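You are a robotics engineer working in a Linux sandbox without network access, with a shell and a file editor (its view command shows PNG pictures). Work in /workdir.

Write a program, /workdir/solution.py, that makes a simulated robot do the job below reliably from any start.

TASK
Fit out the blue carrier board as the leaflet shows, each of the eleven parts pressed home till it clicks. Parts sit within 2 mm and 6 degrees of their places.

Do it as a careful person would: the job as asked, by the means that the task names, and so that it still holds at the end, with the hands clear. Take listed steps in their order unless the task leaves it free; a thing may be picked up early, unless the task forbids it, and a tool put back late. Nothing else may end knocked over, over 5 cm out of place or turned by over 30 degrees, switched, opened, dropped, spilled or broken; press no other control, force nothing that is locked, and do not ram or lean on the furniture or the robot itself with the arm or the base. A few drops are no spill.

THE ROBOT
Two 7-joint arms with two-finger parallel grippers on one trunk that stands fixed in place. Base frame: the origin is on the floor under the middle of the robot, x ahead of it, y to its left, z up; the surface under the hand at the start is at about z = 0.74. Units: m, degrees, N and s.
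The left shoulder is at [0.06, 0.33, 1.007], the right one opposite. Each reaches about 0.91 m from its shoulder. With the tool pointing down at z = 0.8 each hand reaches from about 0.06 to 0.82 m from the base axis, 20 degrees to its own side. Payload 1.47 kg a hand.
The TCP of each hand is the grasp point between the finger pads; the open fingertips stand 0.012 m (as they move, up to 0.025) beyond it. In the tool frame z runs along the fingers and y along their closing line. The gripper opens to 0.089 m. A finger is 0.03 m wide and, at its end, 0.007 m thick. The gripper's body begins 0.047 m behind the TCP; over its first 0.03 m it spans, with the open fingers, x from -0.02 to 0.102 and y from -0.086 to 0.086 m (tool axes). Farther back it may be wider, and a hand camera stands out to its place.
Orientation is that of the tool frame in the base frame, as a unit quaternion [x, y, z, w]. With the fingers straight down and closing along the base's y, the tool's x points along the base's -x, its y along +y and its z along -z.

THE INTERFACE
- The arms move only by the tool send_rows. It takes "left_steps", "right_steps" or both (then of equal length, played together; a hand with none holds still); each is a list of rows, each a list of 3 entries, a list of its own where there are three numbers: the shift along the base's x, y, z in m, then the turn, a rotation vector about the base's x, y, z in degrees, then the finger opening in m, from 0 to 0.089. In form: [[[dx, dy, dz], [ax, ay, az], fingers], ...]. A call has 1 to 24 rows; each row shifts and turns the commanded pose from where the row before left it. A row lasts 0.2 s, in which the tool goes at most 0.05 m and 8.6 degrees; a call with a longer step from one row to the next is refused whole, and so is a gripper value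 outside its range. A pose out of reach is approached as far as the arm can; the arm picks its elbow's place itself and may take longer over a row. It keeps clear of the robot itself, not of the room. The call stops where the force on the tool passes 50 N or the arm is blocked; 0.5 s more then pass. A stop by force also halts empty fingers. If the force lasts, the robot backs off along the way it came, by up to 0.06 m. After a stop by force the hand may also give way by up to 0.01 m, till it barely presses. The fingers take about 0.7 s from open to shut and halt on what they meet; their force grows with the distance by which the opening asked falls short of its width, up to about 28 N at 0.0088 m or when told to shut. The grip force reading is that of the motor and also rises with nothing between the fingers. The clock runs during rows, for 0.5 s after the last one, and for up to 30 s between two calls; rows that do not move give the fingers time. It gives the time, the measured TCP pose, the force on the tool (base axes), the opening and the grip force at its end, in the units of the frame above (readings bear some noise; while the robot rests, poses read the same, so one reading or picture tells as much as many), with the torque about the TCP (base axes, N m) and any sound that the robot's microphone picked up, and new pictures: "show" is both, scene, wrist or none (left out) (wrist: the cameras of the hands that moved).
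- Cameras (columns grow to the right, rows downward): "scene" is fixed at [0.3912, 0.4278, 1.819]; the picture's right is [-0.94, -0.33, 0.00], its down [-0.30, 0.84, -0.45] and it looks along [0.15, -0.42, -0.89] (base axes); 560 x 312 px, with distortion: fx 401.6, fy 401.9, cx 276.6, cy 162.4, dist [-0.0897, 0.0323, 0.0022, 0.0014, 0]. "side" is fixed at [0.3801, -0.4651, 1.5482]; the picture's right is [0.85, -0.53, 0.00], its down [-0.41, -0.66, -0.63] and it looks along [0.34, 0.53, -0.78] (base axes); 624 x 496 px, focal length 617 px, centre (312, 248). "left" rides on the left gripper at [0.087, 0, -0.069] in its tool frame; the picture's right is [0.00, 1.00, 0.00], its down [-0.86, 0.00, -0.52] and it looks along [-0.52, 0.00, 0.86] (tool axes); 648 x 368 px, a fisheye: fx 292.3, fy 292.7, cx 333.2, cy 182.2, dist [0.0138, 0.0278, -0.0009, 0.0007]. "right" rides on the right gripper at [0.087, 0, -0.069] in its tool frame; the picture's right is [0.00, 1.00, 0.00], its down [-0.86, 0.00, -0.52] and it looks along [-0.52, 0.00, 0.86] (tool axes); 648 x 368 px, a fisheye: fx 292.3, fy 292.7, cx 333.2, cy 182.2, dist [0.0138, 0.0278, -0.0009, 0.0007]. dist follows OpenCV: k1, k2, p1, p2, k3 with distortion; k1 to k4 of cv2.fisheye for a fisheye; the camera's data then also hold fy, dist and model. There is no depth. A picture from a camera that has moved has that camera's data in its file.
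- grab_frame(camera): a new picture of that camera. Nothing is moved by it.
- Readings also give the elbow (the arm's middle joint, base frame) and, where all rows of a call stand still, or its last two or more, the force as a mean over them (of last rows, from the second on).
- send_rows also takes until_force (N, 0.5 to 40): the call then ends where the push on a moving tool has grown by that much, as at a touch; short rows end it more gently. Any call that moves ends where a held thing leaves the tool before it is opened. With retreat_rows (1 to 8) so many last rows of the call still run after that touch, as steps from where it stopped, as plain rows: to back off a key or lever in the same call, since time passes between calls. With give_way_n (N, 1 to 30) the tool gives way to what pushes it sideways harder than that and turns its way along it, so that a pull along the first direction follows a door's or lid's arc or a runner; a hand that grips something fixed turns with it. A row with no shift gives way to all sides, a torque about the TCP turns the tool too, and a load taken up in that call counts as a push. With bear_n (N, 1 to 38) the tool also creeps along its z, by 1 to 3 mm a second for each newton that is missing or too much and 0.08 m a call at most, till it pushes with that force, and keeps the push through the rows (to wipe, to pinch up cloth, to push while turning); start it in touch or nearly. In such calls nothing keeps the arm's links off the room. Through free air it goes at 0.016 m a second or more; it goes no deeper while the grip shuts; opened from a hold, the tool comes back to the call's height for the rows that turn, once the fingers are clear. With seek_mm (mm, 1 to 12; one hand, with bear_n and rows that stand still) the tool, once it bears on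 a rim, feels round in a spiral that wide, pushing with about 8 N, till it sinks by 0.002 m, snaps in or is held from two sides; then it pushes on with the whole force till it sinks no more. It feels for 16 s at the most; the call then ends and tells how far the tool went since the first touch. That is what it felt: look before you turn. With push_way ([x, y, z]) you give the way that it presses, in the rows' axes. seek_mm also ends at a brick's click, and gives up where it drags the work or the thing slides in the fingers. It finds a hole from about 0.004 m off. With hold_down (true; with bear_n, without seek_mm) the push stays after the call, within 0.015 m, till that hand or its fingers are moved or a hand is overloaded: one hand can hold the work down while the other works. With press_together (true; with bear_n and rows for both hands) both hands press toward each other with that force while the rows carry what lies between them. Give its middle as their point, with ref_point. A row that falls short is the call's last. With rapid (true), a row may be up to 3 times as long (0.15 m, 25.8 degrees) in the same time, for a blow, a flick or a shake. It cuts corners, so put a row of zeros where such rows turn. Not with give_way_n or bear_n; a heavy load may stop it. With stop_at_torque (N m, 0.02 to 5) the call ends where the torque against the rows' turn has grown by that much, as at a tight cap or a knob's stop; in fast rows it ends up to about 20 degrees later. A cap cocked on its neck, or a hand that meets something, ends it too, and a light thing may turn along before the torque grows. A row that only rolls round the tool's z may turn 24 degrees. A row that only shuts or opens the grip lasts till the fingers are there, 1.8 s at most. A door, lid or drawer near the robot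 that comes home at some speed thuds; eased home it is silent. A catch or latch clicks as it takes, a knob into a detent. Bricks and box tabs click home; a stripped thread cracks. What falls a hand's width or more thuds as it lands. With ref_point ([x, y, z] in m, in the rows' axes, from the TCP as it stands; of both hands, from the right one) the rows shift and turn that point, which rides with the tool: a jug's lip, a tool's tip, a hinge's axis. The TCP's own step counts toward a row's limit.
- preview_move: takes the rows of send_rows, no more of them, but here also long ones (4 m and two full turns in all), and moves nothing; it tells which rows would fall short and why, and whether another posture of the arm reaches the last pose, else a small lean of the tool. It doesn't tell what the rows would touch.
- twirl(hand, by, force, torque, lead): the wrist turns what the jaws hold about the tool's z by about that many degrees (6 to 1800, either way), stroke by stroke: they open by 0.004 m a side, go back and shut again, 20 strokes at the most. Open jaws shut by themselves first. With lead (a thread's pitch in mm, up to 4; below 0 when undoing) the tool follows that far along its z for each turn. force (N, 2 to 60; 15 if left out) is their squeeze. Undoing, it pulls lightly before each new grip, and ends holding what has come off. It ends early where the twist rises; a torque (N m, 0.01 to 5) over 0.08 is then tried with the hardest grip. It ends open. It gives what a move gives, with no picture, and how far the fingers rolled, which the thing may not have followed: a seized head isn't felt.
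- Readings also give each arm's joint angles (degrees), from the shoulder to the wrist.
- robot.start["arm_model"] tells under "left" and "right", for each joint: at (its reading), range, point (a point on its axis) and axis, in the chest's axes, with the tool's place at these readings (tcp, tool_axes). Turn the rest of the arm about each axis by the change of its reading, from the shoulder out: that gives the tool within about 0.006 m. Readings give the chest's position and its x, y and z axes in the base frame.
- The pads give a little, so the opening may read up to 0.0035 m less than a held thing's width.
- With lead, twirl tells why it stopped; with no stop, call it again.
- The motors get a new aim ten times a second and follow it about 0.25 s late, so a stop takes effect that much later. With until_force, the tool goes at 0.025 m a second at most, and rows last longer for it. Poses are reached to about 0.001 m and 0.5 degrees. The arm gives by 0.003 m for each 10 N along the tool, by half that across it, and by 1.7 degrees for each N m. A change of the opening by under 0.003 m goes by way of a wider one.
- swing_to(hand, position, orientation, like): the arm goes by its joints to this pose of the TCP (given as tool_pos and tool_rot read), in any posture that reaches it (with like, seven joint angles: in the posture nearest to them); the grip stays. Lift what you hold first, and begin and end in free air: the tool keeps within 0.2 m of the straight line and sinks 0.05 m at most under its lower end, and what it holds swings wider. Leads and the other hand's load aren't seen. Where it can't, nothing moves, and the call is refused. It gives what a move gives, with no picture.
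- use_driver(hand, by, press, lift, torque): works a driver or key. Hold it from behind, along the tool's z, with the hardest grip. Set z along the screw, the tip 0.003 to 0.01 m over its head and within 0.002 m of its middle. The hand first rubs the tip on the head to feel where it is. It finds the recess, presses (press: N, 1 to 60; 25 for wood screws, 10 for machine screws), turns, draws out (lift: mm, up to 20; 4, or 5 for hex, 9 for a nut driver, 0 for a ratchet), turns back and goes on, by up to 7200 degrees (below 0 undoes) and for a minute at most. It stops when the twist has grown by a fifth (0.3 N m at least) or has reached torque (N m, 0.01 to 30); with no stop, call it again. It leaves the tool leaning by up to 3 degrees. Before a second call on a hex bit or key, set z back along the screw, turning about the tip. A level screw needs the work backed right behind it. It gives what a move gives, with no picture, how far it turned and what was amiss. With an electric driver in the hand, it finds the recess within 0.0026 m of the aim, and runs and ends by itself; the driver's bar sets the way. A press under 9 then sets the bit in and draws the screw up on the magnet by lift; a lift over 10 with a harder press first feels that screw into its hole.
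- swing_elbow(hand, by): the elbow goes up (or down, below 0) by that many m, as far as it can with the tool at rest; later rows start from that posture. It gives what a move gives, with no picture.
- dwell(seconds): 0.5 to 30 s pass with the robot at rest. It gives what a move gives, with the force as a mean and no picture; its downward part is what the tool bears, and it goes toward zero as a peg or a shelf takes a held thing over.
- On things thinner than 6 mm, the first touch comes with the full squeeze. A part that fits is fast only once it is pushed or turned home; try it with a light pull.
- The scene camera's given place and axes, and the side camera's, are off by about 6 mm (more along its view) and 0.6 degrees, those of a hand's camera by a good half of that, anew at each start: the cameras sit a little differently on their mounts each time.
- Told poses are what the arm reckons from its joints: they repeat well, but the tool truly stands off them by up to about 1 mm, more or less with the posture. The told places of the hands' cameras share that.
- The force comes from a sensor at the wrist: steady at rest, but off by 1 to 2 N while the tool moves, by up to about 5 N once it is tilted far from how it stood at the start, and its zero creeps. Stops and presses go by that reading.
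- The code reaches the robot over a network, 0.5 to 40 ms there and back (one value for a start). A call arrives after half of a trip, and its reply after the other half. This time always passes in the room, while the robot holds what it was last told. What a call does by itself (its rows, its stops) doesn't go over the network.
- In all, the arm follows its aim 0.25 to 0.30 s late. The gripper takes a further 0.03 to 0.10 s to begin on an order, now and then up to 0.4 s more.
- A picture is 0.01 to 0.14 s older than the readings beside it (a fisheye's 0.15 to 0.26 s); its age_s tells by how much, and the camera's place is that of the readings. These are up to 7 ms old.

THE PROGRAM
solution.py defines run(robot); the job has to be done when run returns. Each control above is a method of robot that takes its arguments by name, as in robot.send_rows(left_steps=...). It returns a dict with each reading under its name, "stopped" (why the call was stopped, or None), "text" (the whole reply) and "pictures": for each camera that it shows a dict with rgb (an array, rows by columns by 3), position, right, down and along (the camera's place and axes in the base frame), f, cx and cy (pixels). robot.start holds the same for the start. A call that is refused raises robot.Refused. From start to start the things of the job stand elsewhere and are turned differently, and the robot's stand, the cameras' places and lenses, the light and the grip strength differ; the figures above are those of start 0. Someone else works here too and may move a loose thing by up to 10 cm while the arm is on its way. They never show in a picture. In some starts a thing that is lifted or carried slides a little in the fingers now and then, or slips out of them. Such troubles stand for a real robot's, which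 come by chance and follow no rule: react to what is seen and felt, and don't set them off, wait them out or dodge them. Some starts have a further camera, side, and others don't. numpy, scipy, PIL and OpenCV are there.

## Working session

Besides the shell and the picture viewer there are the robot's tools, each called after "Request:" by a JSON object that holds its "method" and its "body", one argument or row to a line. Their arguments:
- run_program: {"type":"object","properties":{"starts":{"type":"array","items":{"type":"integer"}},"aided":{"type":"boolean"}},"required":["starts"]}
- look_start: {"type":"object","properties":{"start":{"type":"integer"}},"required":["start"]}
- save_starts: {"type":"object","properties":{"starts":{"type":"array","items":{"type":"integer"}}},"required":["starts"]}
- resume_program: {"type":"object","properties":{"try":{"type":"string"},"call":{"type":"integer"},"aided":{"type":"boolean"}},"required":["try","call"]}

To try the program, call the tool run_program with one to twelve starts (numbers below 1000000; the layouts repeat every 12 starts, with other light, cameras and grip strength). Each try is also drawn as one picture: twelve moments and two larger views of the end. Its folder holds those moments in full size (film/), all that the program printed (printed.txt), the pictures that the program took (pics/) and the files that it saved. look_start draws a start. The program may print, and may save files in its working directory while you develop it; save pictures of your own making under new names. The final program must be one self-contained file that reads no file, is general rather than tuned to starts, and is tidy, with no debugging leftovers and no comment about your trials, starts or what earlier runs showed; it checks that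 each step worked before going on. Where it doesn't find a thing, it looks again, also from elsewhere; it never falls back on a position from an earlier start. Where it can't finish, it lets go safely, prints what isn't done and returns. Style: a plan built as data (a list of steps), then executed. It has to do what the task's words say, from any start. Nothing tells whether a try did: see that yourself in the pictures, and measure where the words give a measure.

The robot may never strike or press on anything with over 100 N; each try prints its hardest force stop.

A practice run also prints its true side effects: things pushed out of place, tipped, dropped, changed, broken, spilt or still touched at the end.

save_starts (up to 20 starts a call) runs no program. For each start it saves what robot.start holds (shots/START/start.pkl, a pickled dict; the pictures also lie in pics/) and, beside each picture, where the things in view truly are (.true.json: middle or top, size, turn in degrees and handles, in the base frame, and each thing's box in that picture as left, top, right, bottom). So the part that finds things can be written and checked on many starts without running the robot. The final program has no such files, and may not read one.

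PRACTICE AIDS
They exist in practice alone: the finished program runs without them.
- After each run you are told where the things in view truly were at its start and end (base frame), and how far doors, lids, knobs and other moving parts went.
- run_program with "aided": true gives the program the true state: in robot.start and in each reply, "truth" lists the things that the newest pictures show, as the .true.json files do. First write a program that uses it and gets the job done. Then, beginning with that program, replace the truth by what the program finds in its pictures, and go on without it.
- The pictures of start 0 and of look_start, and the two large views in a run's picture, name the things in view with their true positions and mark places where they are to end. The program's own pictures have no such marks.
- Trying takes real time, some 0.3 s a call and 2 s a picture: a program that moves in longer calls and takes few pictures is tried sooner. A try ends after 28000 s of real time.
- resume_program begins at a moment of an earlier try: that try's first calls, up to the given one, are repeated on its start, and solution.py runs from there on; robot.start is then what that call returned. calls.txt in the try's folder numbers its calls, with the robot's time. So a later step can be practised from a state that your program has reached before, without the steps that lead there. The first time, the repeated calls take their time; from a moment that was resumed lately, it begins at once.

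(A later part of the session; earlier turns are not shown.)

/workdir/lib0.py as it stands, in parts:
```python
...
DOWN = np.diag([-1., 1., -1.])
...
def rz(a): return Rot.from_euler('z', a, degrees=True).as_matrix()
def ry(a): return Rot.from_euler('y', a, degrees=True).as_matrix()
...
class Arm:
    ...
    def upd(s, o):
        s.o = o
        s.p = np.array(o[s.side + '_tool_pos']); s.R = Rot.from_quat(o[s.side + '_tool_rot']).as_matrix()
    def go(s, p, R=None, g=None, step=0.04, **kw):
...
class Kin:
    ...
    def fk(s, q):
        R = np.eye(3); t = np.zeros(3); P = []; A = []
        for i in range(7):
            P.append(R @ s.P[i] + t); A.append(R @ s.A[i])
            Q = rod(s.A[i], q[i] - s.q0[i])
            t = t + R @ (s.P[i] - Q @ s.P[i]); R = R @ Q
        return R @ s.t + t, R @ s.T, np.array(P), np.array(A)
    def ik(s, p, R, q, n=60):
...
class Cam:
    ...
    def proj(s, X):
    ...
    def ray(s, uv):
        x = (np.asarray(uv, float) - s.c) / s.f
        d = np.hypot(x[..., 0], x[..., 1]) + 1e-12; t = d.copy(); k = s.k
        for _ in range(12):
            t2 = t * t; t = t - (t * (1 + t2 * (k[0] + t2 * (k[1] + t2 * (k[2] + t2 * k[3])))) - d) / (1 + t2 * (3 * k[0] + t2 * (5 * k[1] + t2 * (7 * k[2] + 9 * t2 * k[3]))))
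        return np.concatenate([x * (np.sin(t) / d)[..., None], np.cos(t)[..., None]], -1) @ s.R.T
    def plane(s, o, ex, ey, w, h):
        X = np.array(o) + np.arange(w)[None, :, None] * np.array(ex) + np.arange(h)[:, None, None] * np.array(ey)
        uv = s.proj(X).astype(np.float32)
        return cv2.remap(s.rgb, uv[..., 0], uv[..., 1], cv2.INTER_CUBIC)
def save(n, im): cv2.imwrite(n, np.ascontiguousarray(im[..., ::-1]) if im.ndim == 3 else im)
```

View /workdir/v/a.png

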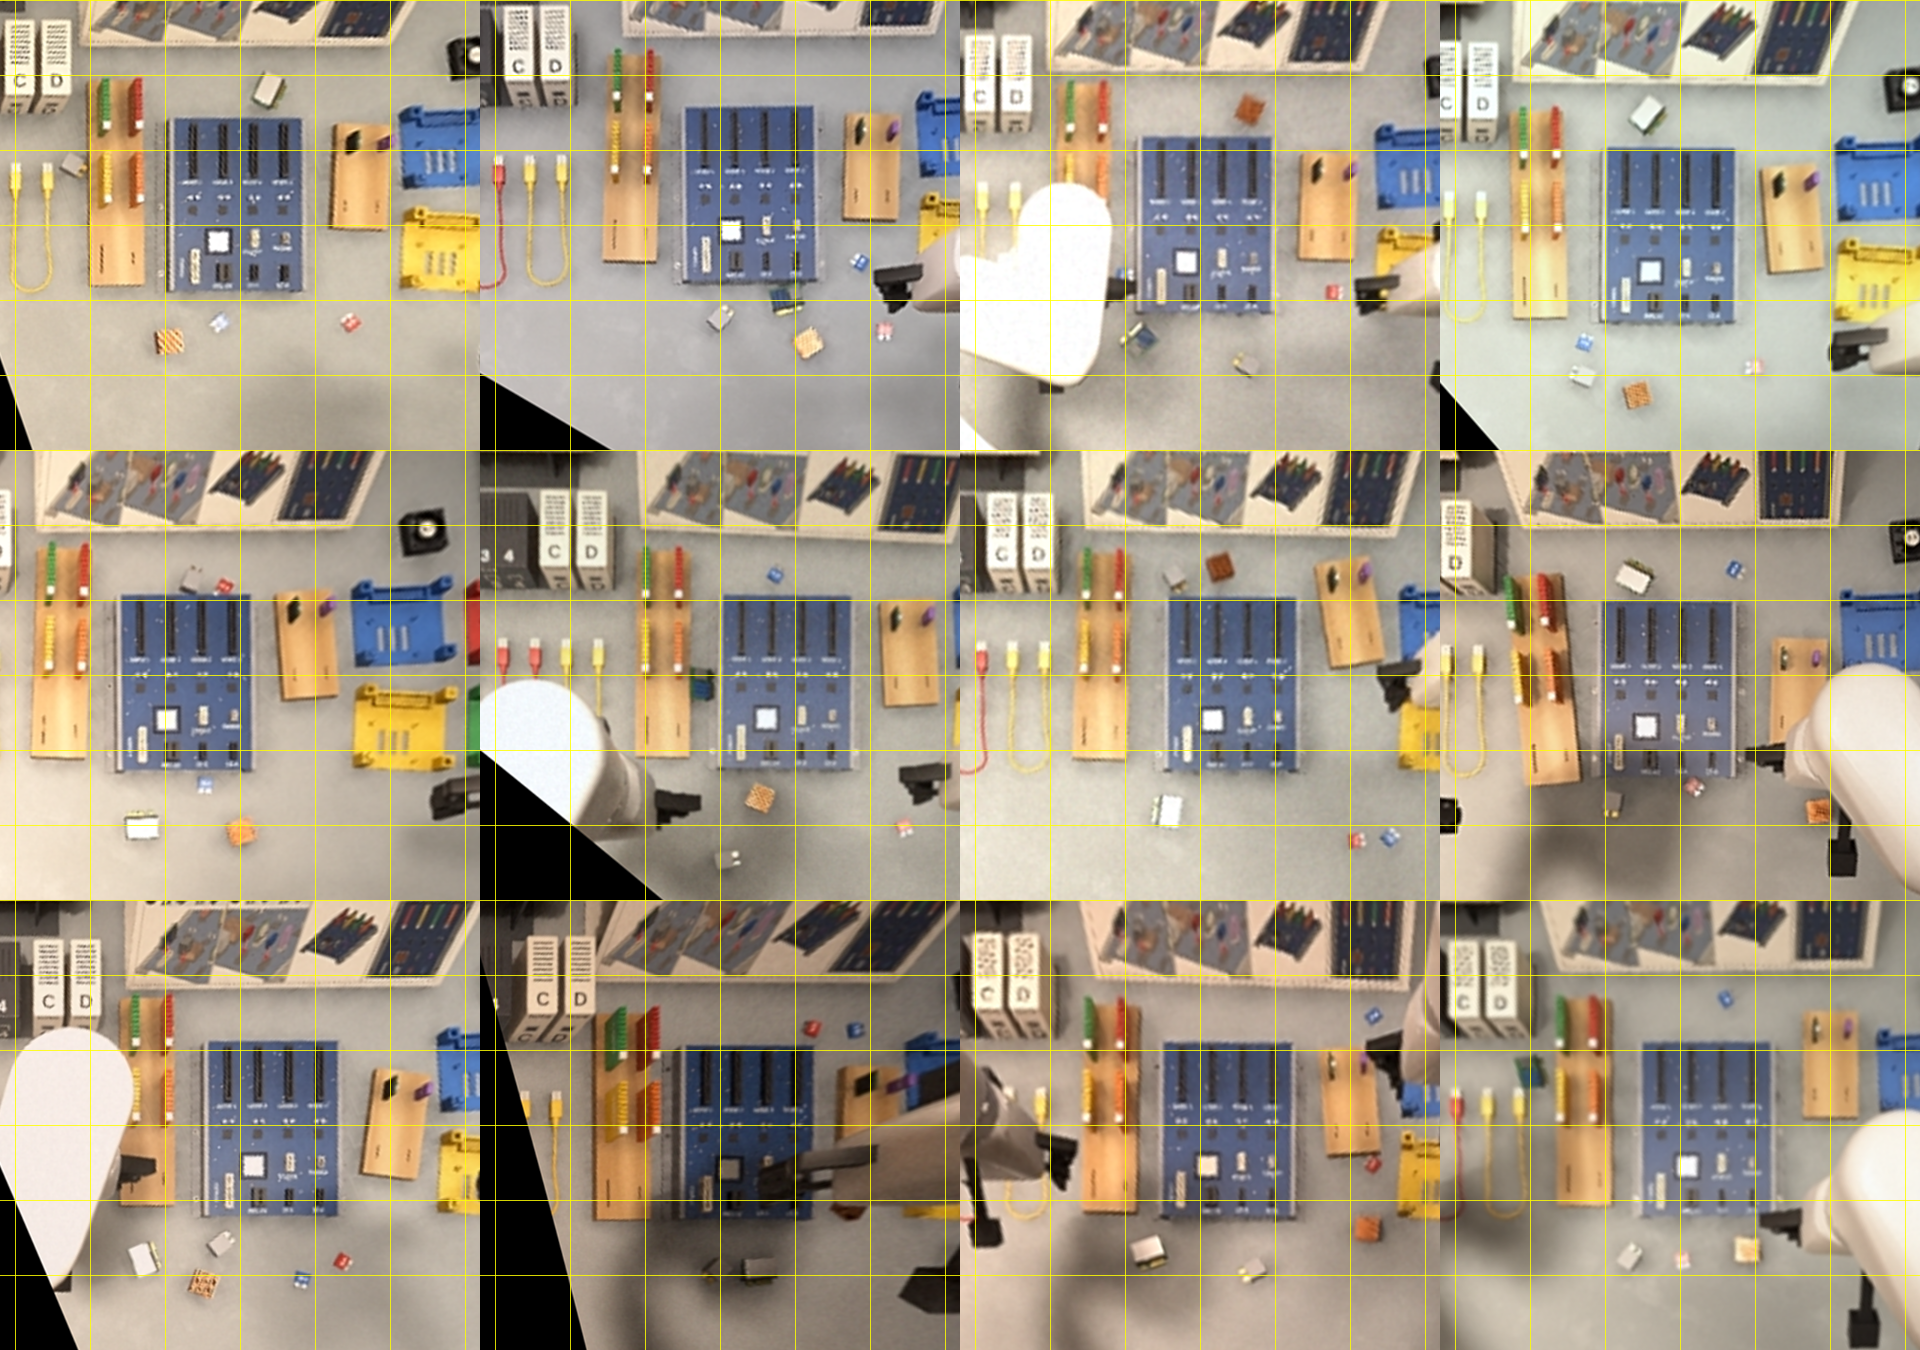

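Request:
{"method": "save_starts", "body": {
  "starts": [12,13,14,17,23,24,29,1001,1002,1003,500004,500005]
}}

```text
shots/12: start.pkl, pics/000_scene.true.json, pics/000_right.true.json, pics/000_left.true.json, pics/000_side.true.json
shots/13: start.pkl, pics/000_scene.true.json, pics/000_right.true.json, pics/000_left.true.json, pics/000_side.true.json
shots/14: start.pkl, pics/000_scene.true.json, pics/000_right.true.json, pics/000_left.true.json, pics/000_side.true.json
shots/17: start.pkl, pics/000_scene.true.json, pics/000_right.true.json, pics/000_left.true.json, pics/000_side.true.json
shots/23: start.pkl, pics/000_scene.true.json, pics/000_right.true.json, pics/000_left.true.json, pics/000_side.true.json
shots/24: start.pkl, pics/000_scene.true.json, pics/000_right.true.json, pics/000_left.true.json, pics/000_side.true.json
shots/29: start.pkl, pics/000_scene.true.json, pics/000_right.true.json, pics/000_left.true.json, pics/000_side.true.json
shots/1001: start.pkl, pics/000_scene.true.json, pics/000_right.true.json, pics/000_left.true.json, pics/000_side.true.json
shots/1002: start.pkl, pics/000_scene.true.json, pics/000_right.true.json, pics/000_left.true.json, pics/000_side.true.json
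shots/1003: start.pkl, pics/000_scene.true.json, pics/000_right.true.json, pics/000_left.true.json, pics/000_side.true.json
shots/500004: start.pkl, pics/000_scene.true.json, pics/000_right.true.json, pics/000_left.true.json, pics/000_side.true.json
shots/500005: start.pkl, pics/000_scene.true.json, pics/000_right.true.json, pics/000_left.true.json, pics/000_side.true.json
```

```bash
cd /workdir; cat >> lib0.py <<'EOF'
def solve(k, p, R, q0, tries=8):
    rs = np.random.RandomState(0); best = None
    sg = 1 if k.P[0][1] < 0 else -1
    for i in range(tries):
        q = q0 if i == 0 else np.radians([sg * (30 + 25 * rs.randn()), 20, sg * 20 * rs.randn(), 90, 0, 70, rs.uniform(-170, 170)])
        q, e = k.ik(np.array(p), R, q)
        if e < 1e-3:
            P = k.fk(q)[2]
            c = np.abs(q - q0).sum() + 10 * max(0, 1.05 - P[3][2]) + abs(q[4]) + abs(q[2])
            if best is None or c < best[0]: best = (c, q)
            if i == 0: break
    return None if best is None else best[1]
def quat(R): return Rot.from_matrix(R).as_quat().tolist()
EOF
cat lib0.py > solution.py; cat >> solution.py <<'EOF'
def run(robot):
    log = []
    arms = {s: Arm(robot, s) for s in ('left', 'right')}
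    kin = {s: Kin(robot.start, s) for s in arms}
    def view(side, name, p, R):
        a = arms[side]
        q = solve(kin[side], p, R, np.radians(a.o[side + '_joint angles']))
        if q is None: print('unreachable', side, name, p); return
        try:
            if a.p[2] < 0.88: a.go(a.p + [0, 0, 0.89 - a.p[2]])
            up = np.array(p) + [0, 0, max(0, 0.89 - p[2])]
            a.upd(robot.swing_to(hand=side, position=up.tolist(), orientation=quat(R), like=np.degrees(q).tolist()))
            a.go(p, R, until_force=10) if 0 else a.go(p, R)
        except robot.Refused as e:
            print('refused', name, e); return
        a.upd(robot.dwell(seconds=0.5))
        o = robot.grab_frame(camera=side)
        log.append((side, name, {k: v for k, v in a.o.items() if k not in ('pictures', 'truth')}, o['pictures'][side], o.get('truth')))
        print(len(log) - 1, name, a.p, a.o[side + '_joint angles'])
    def at(side, name, x, yaw, z=0.83, back=0.06, tilt=0):
        R = rz(yaw) @ ry(-tilt) @ DOWN
        view(side, name, np.array([x[0], x[1], z]) + rz(yaw) @ [back, 0, 0], R)
    B = np.array([0.593, -0.04])
    T = {t['name']: t for t in robot.start['truth']}
    view('left', 'park', [0.35, 0.45, 1.0], DOWN)
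    for side in ('right', 'left'):
        for dx, dy in ((-0.07, 0.04), (-0.07, -0.04), (0.0, 0.0), (0.05, -0.03)):
            for yaw in (0, 90, -90, 180):
                at(side, 'board', B + [dx, dy], yaw, z=0.815, back=0.05)
        at(side, 'board', B, 0, z=0.9)
        if side == 'right':
            for n in ('red fuse', 'blue fuse', 'copper chip cooler', 'grey relay', 'clock card'):
                for yaw in (0, 90, -90, 180):
                    at(side, n, T[n]['centre'], yaw, z=0.79 if n != 'clock card' else 0.82)
            view('right', 'park', [0.35, -0.45, 1.0], DOWN)
        else:
            for n in ('power module', 'orange node module'):
                for yaw in (0, 90, -90, 180):
                    at(side, n, T[n]['centre'], yaw, z=0.79 if n == 'power module' else 0.83, back=0.06 if n == 'power module' else 0.02)
    pickle.dump(log, open('log.pkl', 'wb'))
EOF
```

```text
(no output)
```

Request:
{"method": "run_program", "body": {
  "starts": [8],
  "aided": true
}}

```text
start 8: the program ran to its end; ended at 433 s after 305 calls; force stops 0; side effects: none; picture: runs/004_start8/film.png
truly, at the start (base frame, m): red node module middle [0.717, 0.103, 0.77], turned -90.0 degrees; yellow node module middle [0.622, 0.145, 0.77], turned -90.0 degrees; green node module middle [0.717, 0.145, 0.77], turned -90.0 degrees; orange node module middle [0.622, 0.103, 0.77], turned -90.0 degrees; clock card middle [0.637, -0.192, 0.765], turned -98.0 degrees; purple radio stick middle [0.631, -0.233, 0.767], turned -98.0 degrees; power module middle [0.416, 0.126, 0.746], turned -17.0 degrees; grey relay middle [0.437, 0.025, 0.748], turned 132.0 degrees; red fuse middle [0.411, -0.141, 0.743], turned 59.0 degrees; blue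 fuse middle [0.387, -0.084, 0.743], turned -14.0 degrees; copper chip cooler middle [0.383, 0.049, 0.749], turned -21.0 degrees; yellow deck middle [0.527, -0.33, 0.757], turned -93.0 degrees; card holder middle [0.594, -0.207, 0.747], turned -98.0 degrees; yellow patch lead middle [0.53, 0.233, 0.743]; red patch lead middle [0.529, 0.317, 0.743]; yellow patch plug middle [0.621, 0.254, 0.746], turned -90.0 degrees
truly, at the end (base frame, m): red node module middle [0.717, 0.103, 0.77], turned -90.0 degrees; yellow node module middle [0.622, 0.145, 0.77], turned -90.0 degrees; green node module middle [0.717, 0.145, 0.77], turned -90.0 degrees; orange node module middle [0.622, 0.103, 0.77], turned -90.0 degrees; clock card middle [0.637, -0.192, 0.765], turned -98.0 degrees; purple radio stick middle [0.631, -0.233, 0.767], turned -98.0 degrees; power module middle [0.416, 0.126, 0.746], turned -17.0 degrees; grey relay middle [0.437, 0.025, 0.748], turned 132.0 degrees; red fuse middle [0.411, -0.141, 0.743], turned 59.0 degrees; blue fuse middle [0.387, -0.084, 0.743], turned -14.0 degrees; copper chip cooler middle [0.383, 0.049, 0.749], turned -21.0 degrees; module holder middle [0.624, 0.124, 0.747], turned -90.0 degrees; yellow patch plug middle [0.621, 0.211, 0.746], turned -90.0 degrees; yellow patch lead middle [0.53, 0.233, 0.743]; yellow patch plug middle [0.621, 0.254, 0.746], turned -90.0 degrees; red patch plug middle [0.621, 0.296, 0.746], turned -90.0 degrees
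 36.0, -50.5]
33 grey relay [0.3764 0.0247 0.7897] [42.7, 17.5, 5.5, 127.3, -3.1, 35.3, 50.1]
34 clock card [ 0.6961 -0.1918  0.8204] [-5.5, 47.5, 26.0, 76.3, -21.2, 61.1, -156.6]
35 clock card [ 0.6367 -0.132   0.8202] [5.6, 37.1, 16.6, 91.3, -12.2, 53.3, 116.2]
36 clock card [ 0.6366 -0.2521  0.8199] [-30.1, 41.2, 46.3, 98.0, -34.7, 56.3, -60.8]
37 clock card [ 0.5768 -0.1921  0.8197] [-10.7, 25.9, 27.7, 111.9, -16.4, 46.0, 26.0]
38 park [ 0.3498 -0.4496  1.    ] [34.7, -47.2, -42.8, 138.7, -30.5, 81.4, -172.5]
39 board [5.726e-01 3.000e-04 8.146e-01] [171.0, -54.3, -121.5, 88.6, -49.6, 65.9, -119.8]
40 board [0.5231 0.0496 0.8148] [163.0, -39.3, -124.7, 108.5, -40.1, 54.1, -32.5]
41 board [ 0.5223 -0.0501  0.8154] [47.5, 34.8, -9.8, 94.8, 7.2, 51.2, 125.0]
42 board [4.731e-01 1.000e-04 8.149e-01] [38.3, 22.7, 0.3, 113.8, 0.0, 43.6, 38.5]
43 board [ 0.573  -0.0801  0.8152] [21.7, 49.3, 25.6, 73.9, -21.6, 61.8, -130.0]
44 board [ 0.5228 -0.0297  0.815 ] [34.7, 32.2, 3.6, 98.7, -2.4, 49.2, -50.7]
45 board [ 0.5228 -0.1299  0.8154] [53.9, 46.0, -13.2, 76.3, 11.0, 59.0, 128.8]
46 board [ 0.473  -0.0799  0.8156] [45.1, 31.4, -0.3, 99.7, 0.0, 48.9, 45.2]
47 board [ 0.6423 -0.0396  0.816 ] [17.1, 58.8, 29.6, 57.8, -26.8, 69.6, -136.4]
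48 board [0.5932 0.0098 0.8145] [23.6, 39.4, 9.6, 87.2, -7.5, 54.3, -54.8]
49 board [ 0.5935 -0.0898  0.8151] [44.2, 52.2, -10.0, 64.9, 8.7, 63.7, 124.2]
50 board [ 0.5432 -0.0404  0.8153] [38.1, 36.0, -0.7, 92.3, 0.3, 51.4, 37.0]
unreachable left board [ 0.693 -0.07   0.815]
51 board [ 0.6434 -0.0194  0.8155] [27.0, 52.1, 6.5, 64.7, -5.8, 63.5, -56.3]
unreachable left board [ 0.643 -0.12   0.815]
52 board [ 0.5926 -0.0705  0.8152] [39.5, 48.4, -4.0, 71.1, 3.4, 60.5, 35.1]
53 board [ 0.653  -0.04    0.8999] [22.4, 58.1, 24.5, 42.8, -20.9, 82.2, -141.0]
54 power module [0.4765 0.1256 0.79  ] [-8.0, 19.2, 34.1, 129.0, -18.3, 36.6, -140.9]
55 power module [0.4159 0.1855 0.7901] [11.9, 3.7, 10.0, 146.6, -1.3, 29.8, -67.3]
56 power module [0.4154 0.0656 0.7902] [25.0, 12.8, 11.5, 134.4, -5.2, 33.0, 130.6]
57 power module [0.356  0.1258 0.7897] [30.7, -0.2, 4.0, 151.6, -0.5, 28.6, 35.2]
58 orange node module [0.642  0.1027 0.8304] [0.0, 41.9, 28.6, 85.0, -21.9, 58.9, -146.1]
59 orange node module [0.6214 0.1231 0.8304] [14.8, 33.2, 6.6, 94.5, -4.4, 52.6, -67.2]
60 orange node module [0.6219 0.0836 0.8305] [9.2, 37.3, 18.3, 89.5, -13.4, 55.3, 122.0]
61 orange node module [0.6017 0.1031 0.8299] [-4.0, 35.4, 32.2, 97.3, -22.7, 53.8, 37.4]
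```

```bash
cd /workdir; grep -n "refused\|unreach\|stopped" runs/004_start8/printed.txt | cut -c1-250; python3 -c "
from lib0 import *
import json,glob
def truth(s):
    T={}
    for f in glob.glob(f'shots/{s}/pics/*.true.json'):
        for t in json.load(open(f))['things']: T[t['name']]=t
    return T
for s in [12, 13, 14, 17, 23, 24, 29, 1001, 1002, 1003, 500004, 500005]:
    a,b=truth(s),truth(s%12); d=pickle.load(open(f'shots/{s}/start.pkl','rb'))
    print(s,list(d['pictures']),d['right_tool_pos'],d['pictures']['scene']['position'],d['pictures']['right']['f'],max(np.abs(np.array(a[n]['centre'])-b[n]['centre']).max() for n in a if n in b))
log=pickle.load(open('runs/004_start8/log.pkl','rb'))
print([(i,l[1]) for i,l in enumerate(log)])
ims=[cv2.resize(log[i][3]['rgb'][::-1,::-1],None,fx=1.5,fy=1.5,interpolation=cv2.INTER_CUBIC) for i in [1,2,3,4,9,10]]
save('v/a.png',np.vstack([np.hstack(ims[i*2:i*2+2]) for i in range(3)]))
"
```

```text
52:unreachable left board [ 0.693 -0.07   0.815]
54:unreachable left board [ 0.643 -0.12   0.815]
12 ['scene', 'right', 'left', 'side'] [0.4196, -0.195, 1.0578] [0.2898 0.0382 1.7258] 292.3 0.0
13 ['scene', 'right', 'left', 'side'] [0.4111, -0.2131, 1.0452] [ 0.1311 -0.036   2.0478] 292.3 0.0
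14 ['scene', 'right', 'left', 'side'] [0.4187, -0.1986, 1.0636] [0.3488 0.0341 1.7146] 292.3 0.04299999999999998
17 ['scene', 'right', 'left', 'side'] [0.4077, -0.2197, 1.0323] [0.3065 0.0699 1.7184] 292.3 0.0
23 ['scene', 'right', 'left', 'side'] [0.4274, -0.177, 1.0493] [ 0.1441 -0.0113  1.6925] 292.3 0.0
24 ['scene', 'right', 'left', 'side'] [0.4425, -0.1363, 1.0595] [0.3336 0.1628 1.7116] 292.3 0.0009999999999999731
29 ['scene', 'right', 'left', 'side'] [0.4456, -0.2771, 0.9989] [0.1986 0.0149 1.7051] 292.3 0.0
1001 ['scene', 'right', 'left', 'side'] [0.4218, -0.1911, 1.0392] [0.1896 0.0699 1.6932] 292.3 0.0
1002 ['scene', 'right', 'left', 'side'] [0.4245, -0.1841, 1.0693] [0.3452 0.2172 1.7037] 292.3 0.0
1003 ['scene', 'right', 'left', 'side'] [0.444, -0.1315, 1.0026] [0.4225 0.0518 1.7232] 292.3 0.0010000000000000009
500004 ['scene', 'right', 'left', 'side'] [0.4377, -0.1513, 1.0571] [0.2496 0.1882 1.6807] 292.3 0.0
500005 ['scene', 'right', 'left', 'side'] [0.3922, -0.2461, 1.0722] [0.3868 0.1561 1.7241] 292.3 0.0
[(0, 'park'), (1, 'board'), (2, 'board'), (3, 'board'), (4, 'board'), (5, 'board'), (6, 'board'), (7, 'board'), (8, 'board'), (9, 'board'), (10, 'board'), (11, 'board'), (12, 'board'), (13, 'board'), (14, 'board'), (15, 'board'), (16, 'board'), (17, 'board'), (18, 'red fuse'), (19, 'red fuse'), (20, 'red fuse'), (21, 'red fuse'), (22, 'blue fuse'), (23, 'blue fuse'), (24, 'blue fuse'), (25, 'blue fuse'), (26, 'copper chip cooler'), (27, 'copper chip cooler'), (28, 'copper chip cooler'), (29, 'copper chip cooler'), (30, 'grey relay'), (31, 'grey relay'), (32, 'grey relay'), (33, 'grey relay'), (34, 'clock card'), (35, 'clock card'), (36, 'clock card'), (37, 'clock card'), (38, 'park'), (39, 'board'), (40, 'board'), (41, 'board'), (42, 'board'), (43, 'board'),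 (44, 'board'), (45, 'board'), (46, 'board'), (47, 'board'), (48, 'board'), (49, 'board'), (50, 'board'), (51, 'board'), (52, 'board'), (53, 'board'), (54, 'power module'), (55, 'power module'), (56, 'power module'), (57, 'power module'), (58, 'orange node module'), (59, 'orange node module'), (60, 'orange node module'), (61, 'orange node module')]
```

View /workdir/v/a.png

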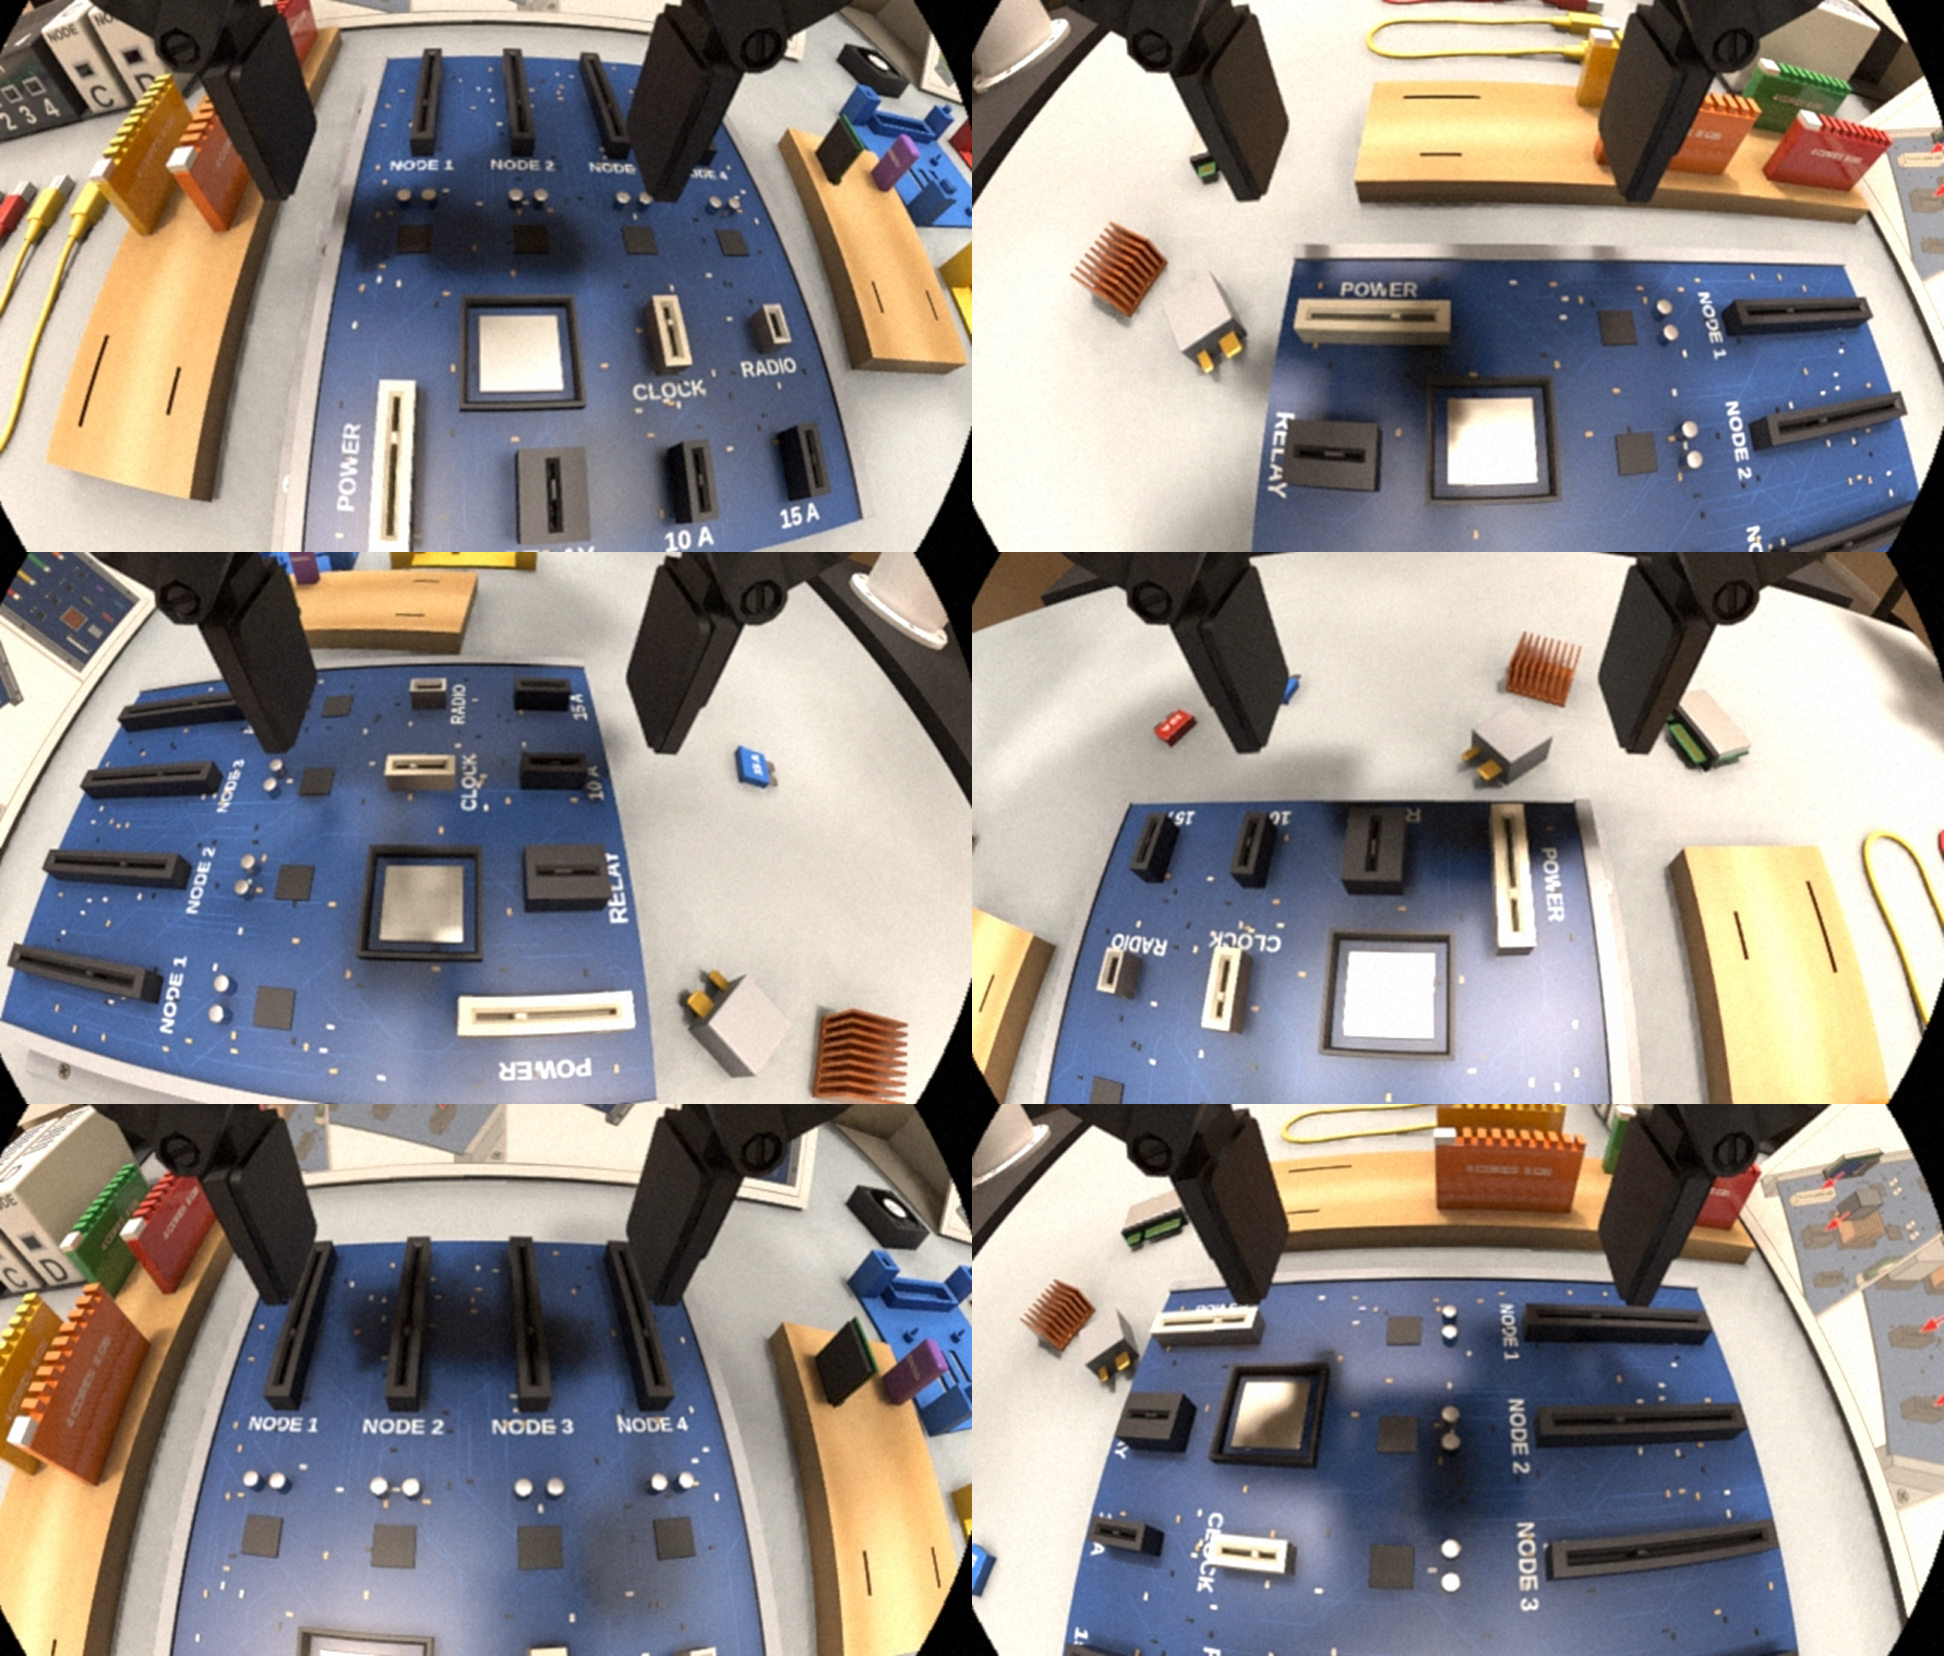

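```bash
cd /workdir; cat > crops.py <<'EOF'
from lib0 import *
def crop(c, X, half, n=320):
    d = np.array(X) - c.p; L = np.linalg.norm(d); d /= L
    ex = np.cross(d, [0, 0, 1.]); ex /= np.linalg.norm(ex); ey = np.cross(d, ex)
    s = 2 * half / n
    return c.plane(np.array(X) - half * (ex + ey), ex * s, ey * s, n, n)
def grid(ims, n):
    ims = list(ims)
    while len(ims) % n: ims.append(ims[0] * 0)
    return np.vstack([np.hstack(ims[i:i + n]) for i in range(0, len(ims), n)])
EOF
python3 -c "
from crops import *
log=pickle.load(open('runs/004_start8/log.pkl','rb'))
T={t['name']:t for l in log for t in l[4]}
ims=[]
for i in list(range(18,34))+[54,55,56,57]:
    ims.append(crop(Cam(log[i][3]),T[log[i][1]]['centre'],0.02 if i<26 else 0.032,380))
save('v/a.png',grid(ims,4))
ims=[]
for i in range(34,38):
    ims.append(crop(Cam(log[i][3]),[0.634,-0.212,0.765],0.045,450))
for i in range(58,62):
    ims.append(crop(Cam(log[i][3]),T[log[i][1]]['centre'],0.05,450))
save('v/b.png',grid(ims,4))
"
```

```text
(no output)
```

View /workdir/v/a.png

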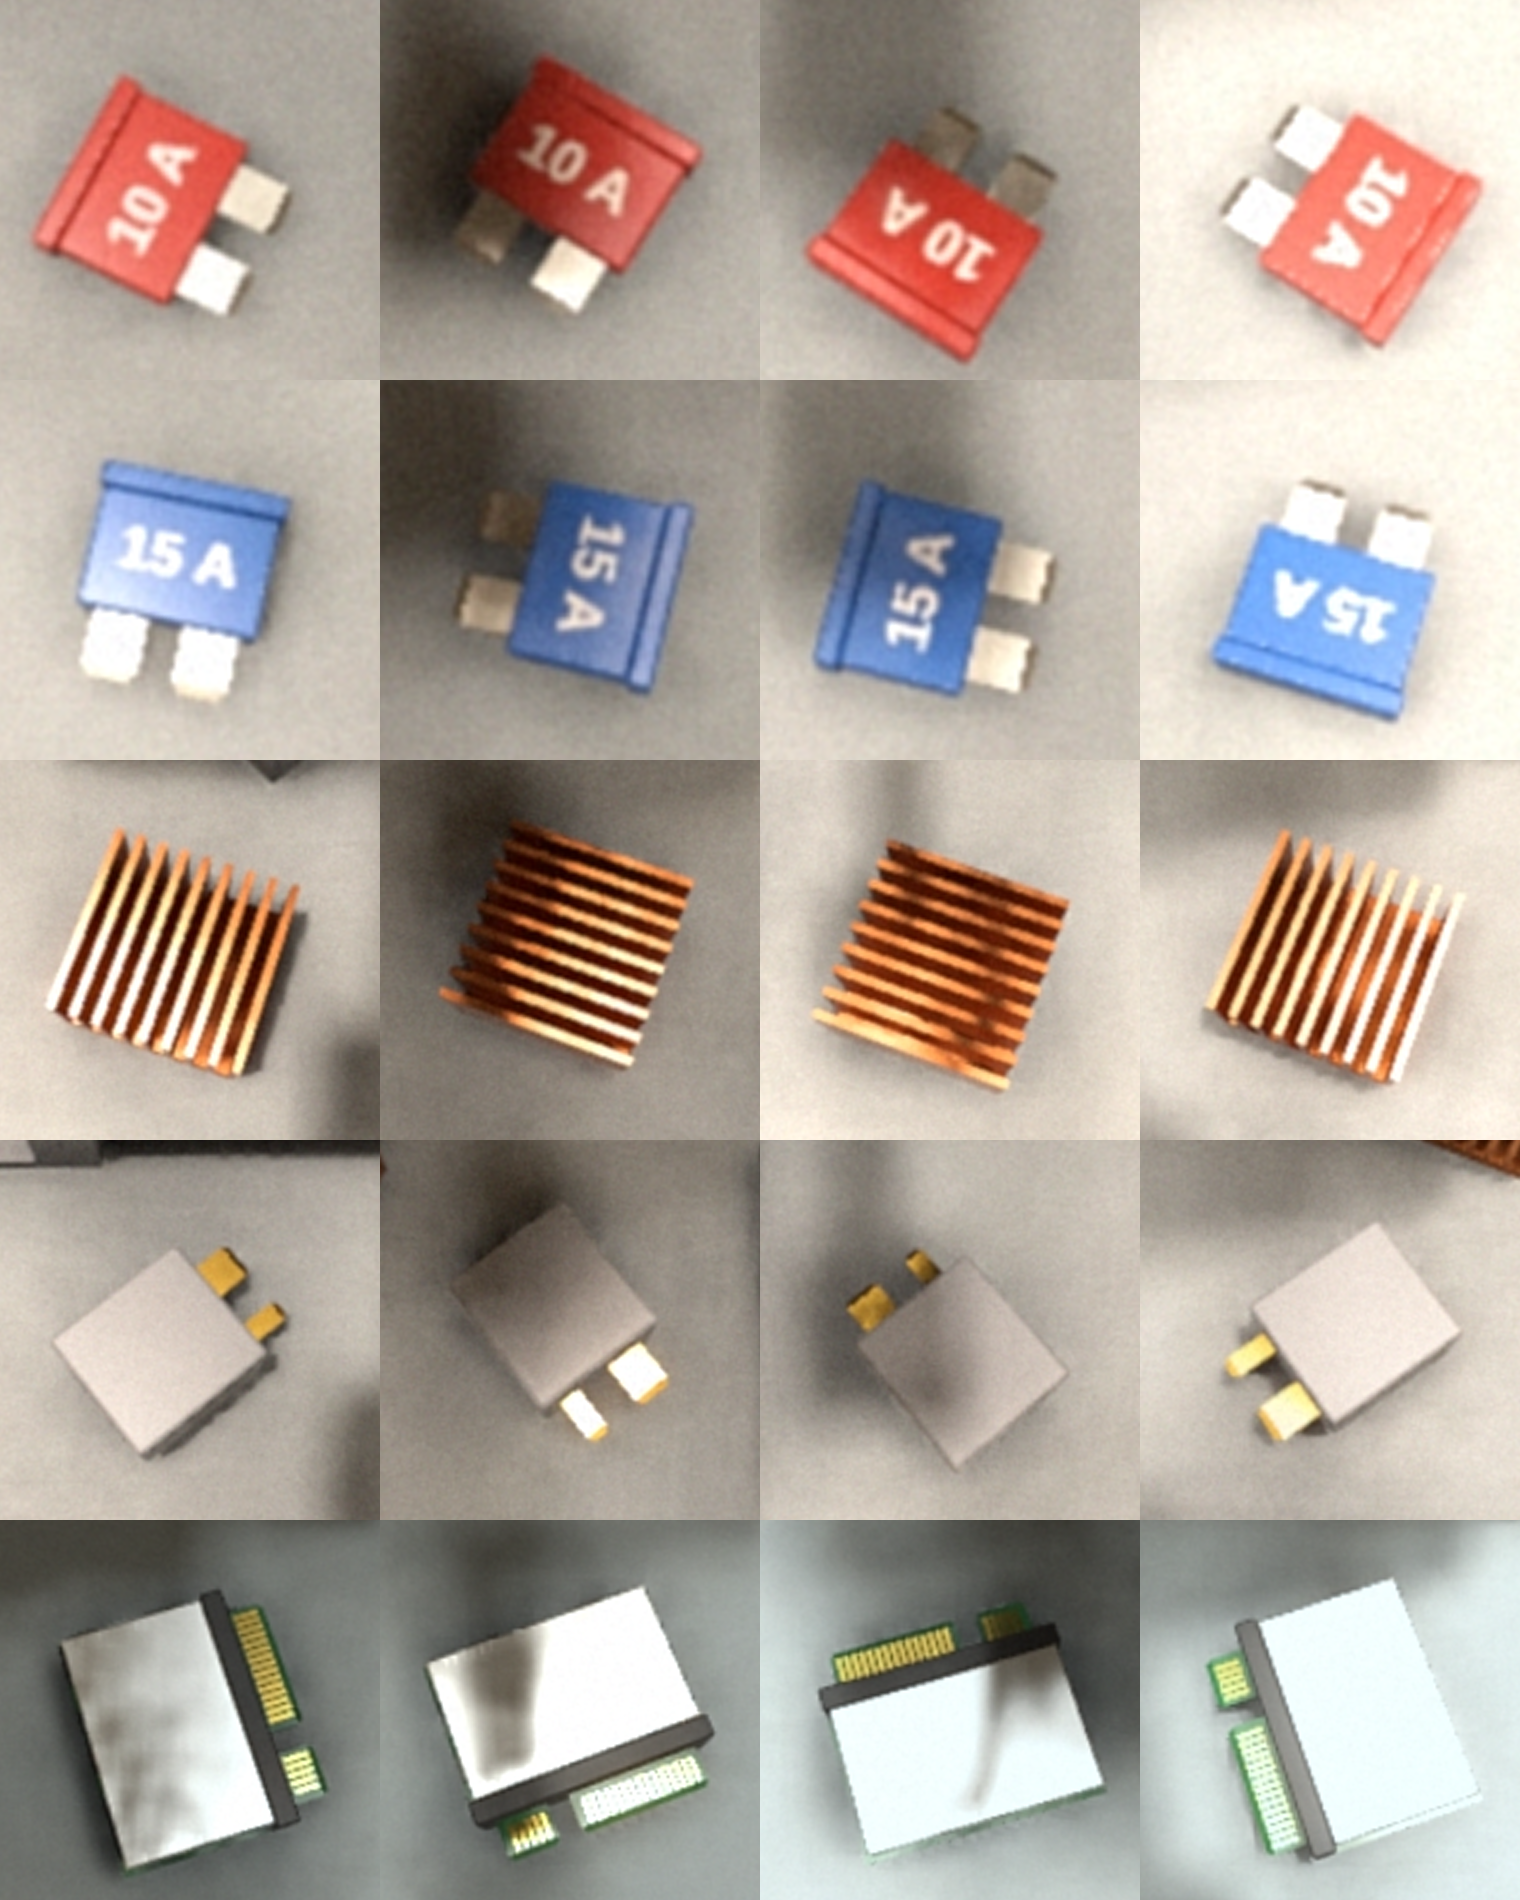

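View /workdir/v/b.png

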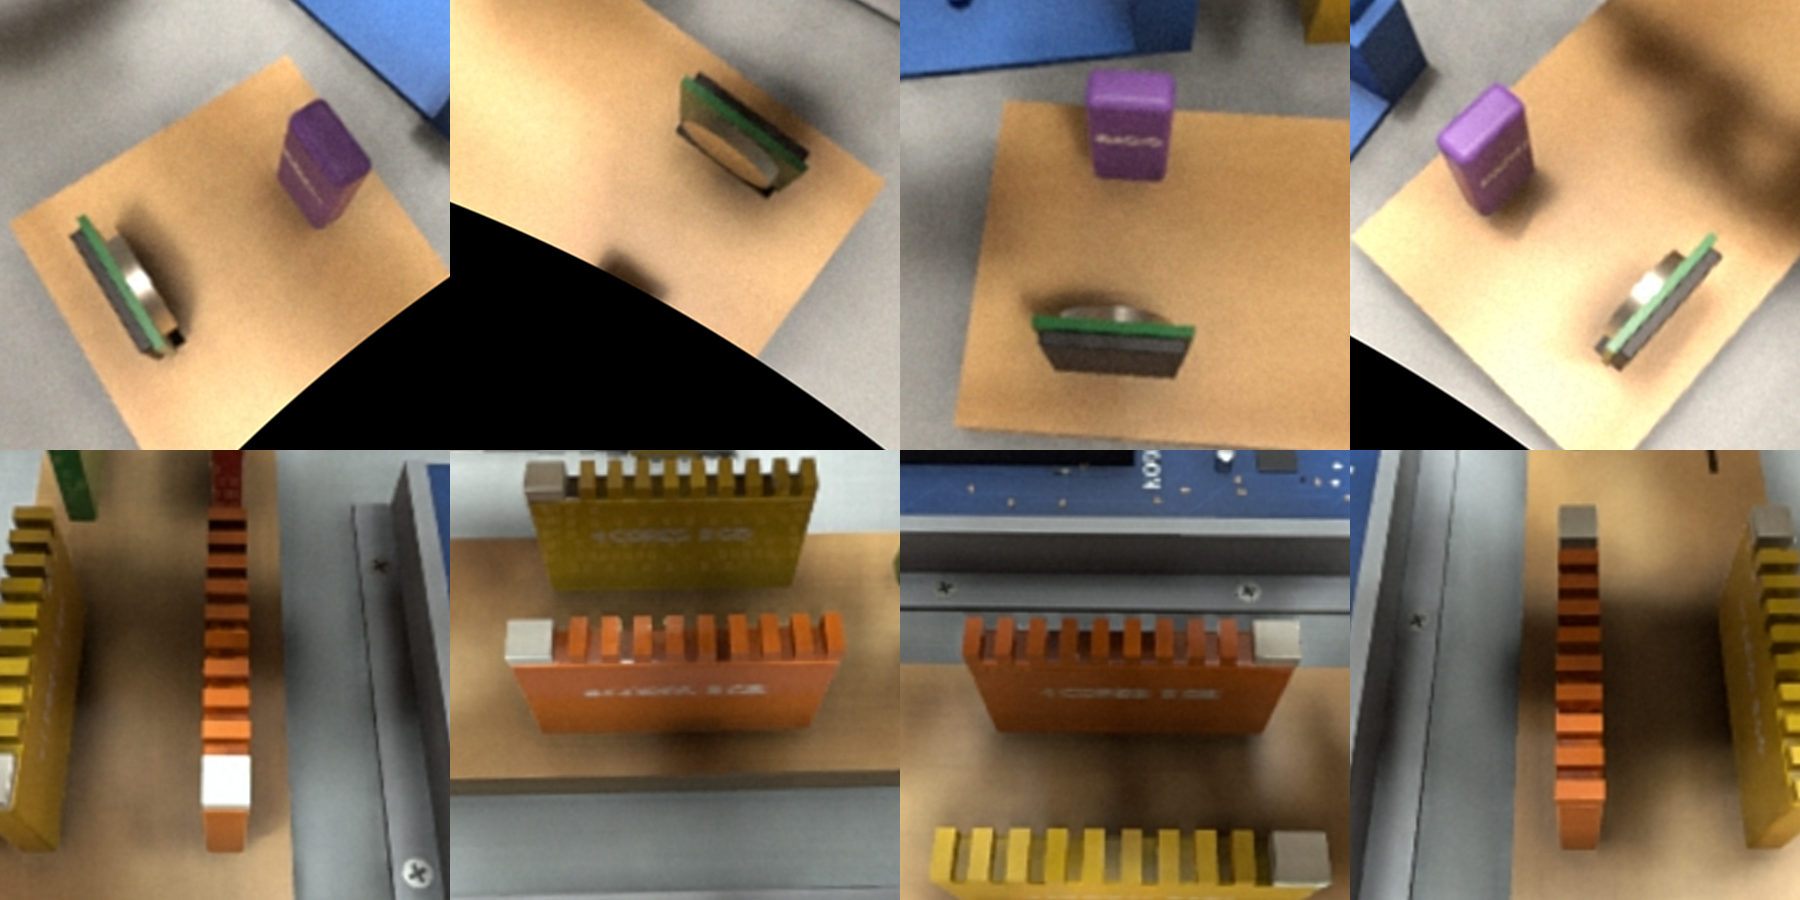

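```bash
cd /workdir; cat > ba0.py <<'EOF'
from crops import *
from scipy.optimize import least_squares
import copy
np.set_printoptions(precision=4,suppress=True,linewidth=150)
log=pickle.load(open('runs/004_start8/log.pkl','rb'))
V=[i for i,l in enumerate(log) if l[1]=='board']
def cam(i,x):
    c=Cam(log[i][3]); k=0 if log[i][0]=='left' else 6
    c.p=c.p+c.R@x[k:k+3]; c.R=c.R@Rot.from_rotvec(x[k+3:k+6]).as_matrix(); return c
S=0.0004; O=np.array([0.72,0.06]); W,H=520,640
x=np.zeros(12); zb=0.76
sift=cv2.SIFT_create(contrastThreshold=0.02)
for it in range(2):
    F=[]
    for i in V:
        c=cam(i,x); im=c.plane([*O,zb],[0,-S,0],[-S,0,0],W,H)
        k,d=sift.detectAndCompute(im[...,0].copy(),None)
        P=np.array([[O[0]-S*a.pt[1],O[1]-S*a.pt[0],zb] for a in k]); F.append((c.proj(P),d,P))
    M=[]
    for a in range(len(V)):
        for b in range(a):
            for m,n in cv2.BFMatcher().knnMatch(F[a][1],F[b][1],k=2):
                if m.distance<0.7*n.distance and np.linalg.norm(F[a][2][m.queryIdx]-F[b][2][m.trainIdx])<(0.015 if it==0 else 0.003): M.append([a,b,*F[a][0][m.queryIdx],*F[b][0][m.trainIdx]])
    M=np.array(M); print(len(M))
    c0=Cam(log[V[0]][3]); ra=c0.ray(M[:,2:4])@c0.R; rb=c0.ray(M[:,4:6])@c0.R; ia=M[:,0].astype(int); ib=M[:,1].astype(int)
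    def res(y):
        C=[cam(i,y[:12]) for i in V]; P=np.array([c.p for c in C])+y[13:].reshape(-1,3); R=np.array([c.R for c in C])
        def hit(r,i):
            d=np.einsum('nij,nj->ni',R[i],r); return (P[i]+d*((y[12]-P[i][:,2])/d[:,2])[:,None])[:,:2]
        return np.r_[((hit(ra,ia)-hit(rb,ib))/0.0003).ravel(),y[:3]/0.003,y[6:9]/0.003,y[13:]/0.0002]
    r=least_squares(res,np.r_[x,zb,np.zeros(3*len(V))],loss='cauchy',x_scale=0.001); x=r.x[:12]; zb=r.x[12]
    print(x[:6],x[6:],zb,np.median(np.abs(r.fun)))
print(r.x[13:].reshape(-1,3).T*1000)
pickle.dump((r.x,V),open('ba0.pkl','wb'))
S=0.0002
ims=[]
for j,i in enumerate(V):
    c=cam(i,x); c.p+=r.x[13:].reshape(-1,3)[j]
    if log[i][0]=='right':
        im=c.plane([*O,zb],[0,-S,0],[-S,0,0],1050,1300).astype(np.float32); im[im.sum(-1)<1]=np.nan; ims.append(im)
m=np.nan_to_num(np.nanmedian(ims,0)).astype(np.uint8)
save('v/a.png',m)
EOF
time python3 ba0.py
```

```text
14921
[-0.0002  0.0002  0.0709  0.0361 -0.3106  0.4881] [-0.0004  0.0004  0.071  -0.0024 -0.1607  0.5257] 0.8238935244357015 0.0007378272092947725Traceback (most recent call last):
  File "/workdir/ba0.py", line 18, in <module>
    P=np.array([[O[0]-S*a.pt[1],O[1]-S*a.pt[0],zb] for a in k]); F.append((c.proj(P),d,P))
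                                                                           ~~~~~~^^^
  File "/workdir/lib0.py", line 64, in proj
    Y = (np.asarray(X, float) - s.p) @ s.R
         ~~~~~~~~~~~~~~~~~~~~~^~~~~
ValueError: operands could not be broadcast together with shapes (0,) (3,) 

real	1m30.964s
user	1m54.406s
sys	0m1.392s
```

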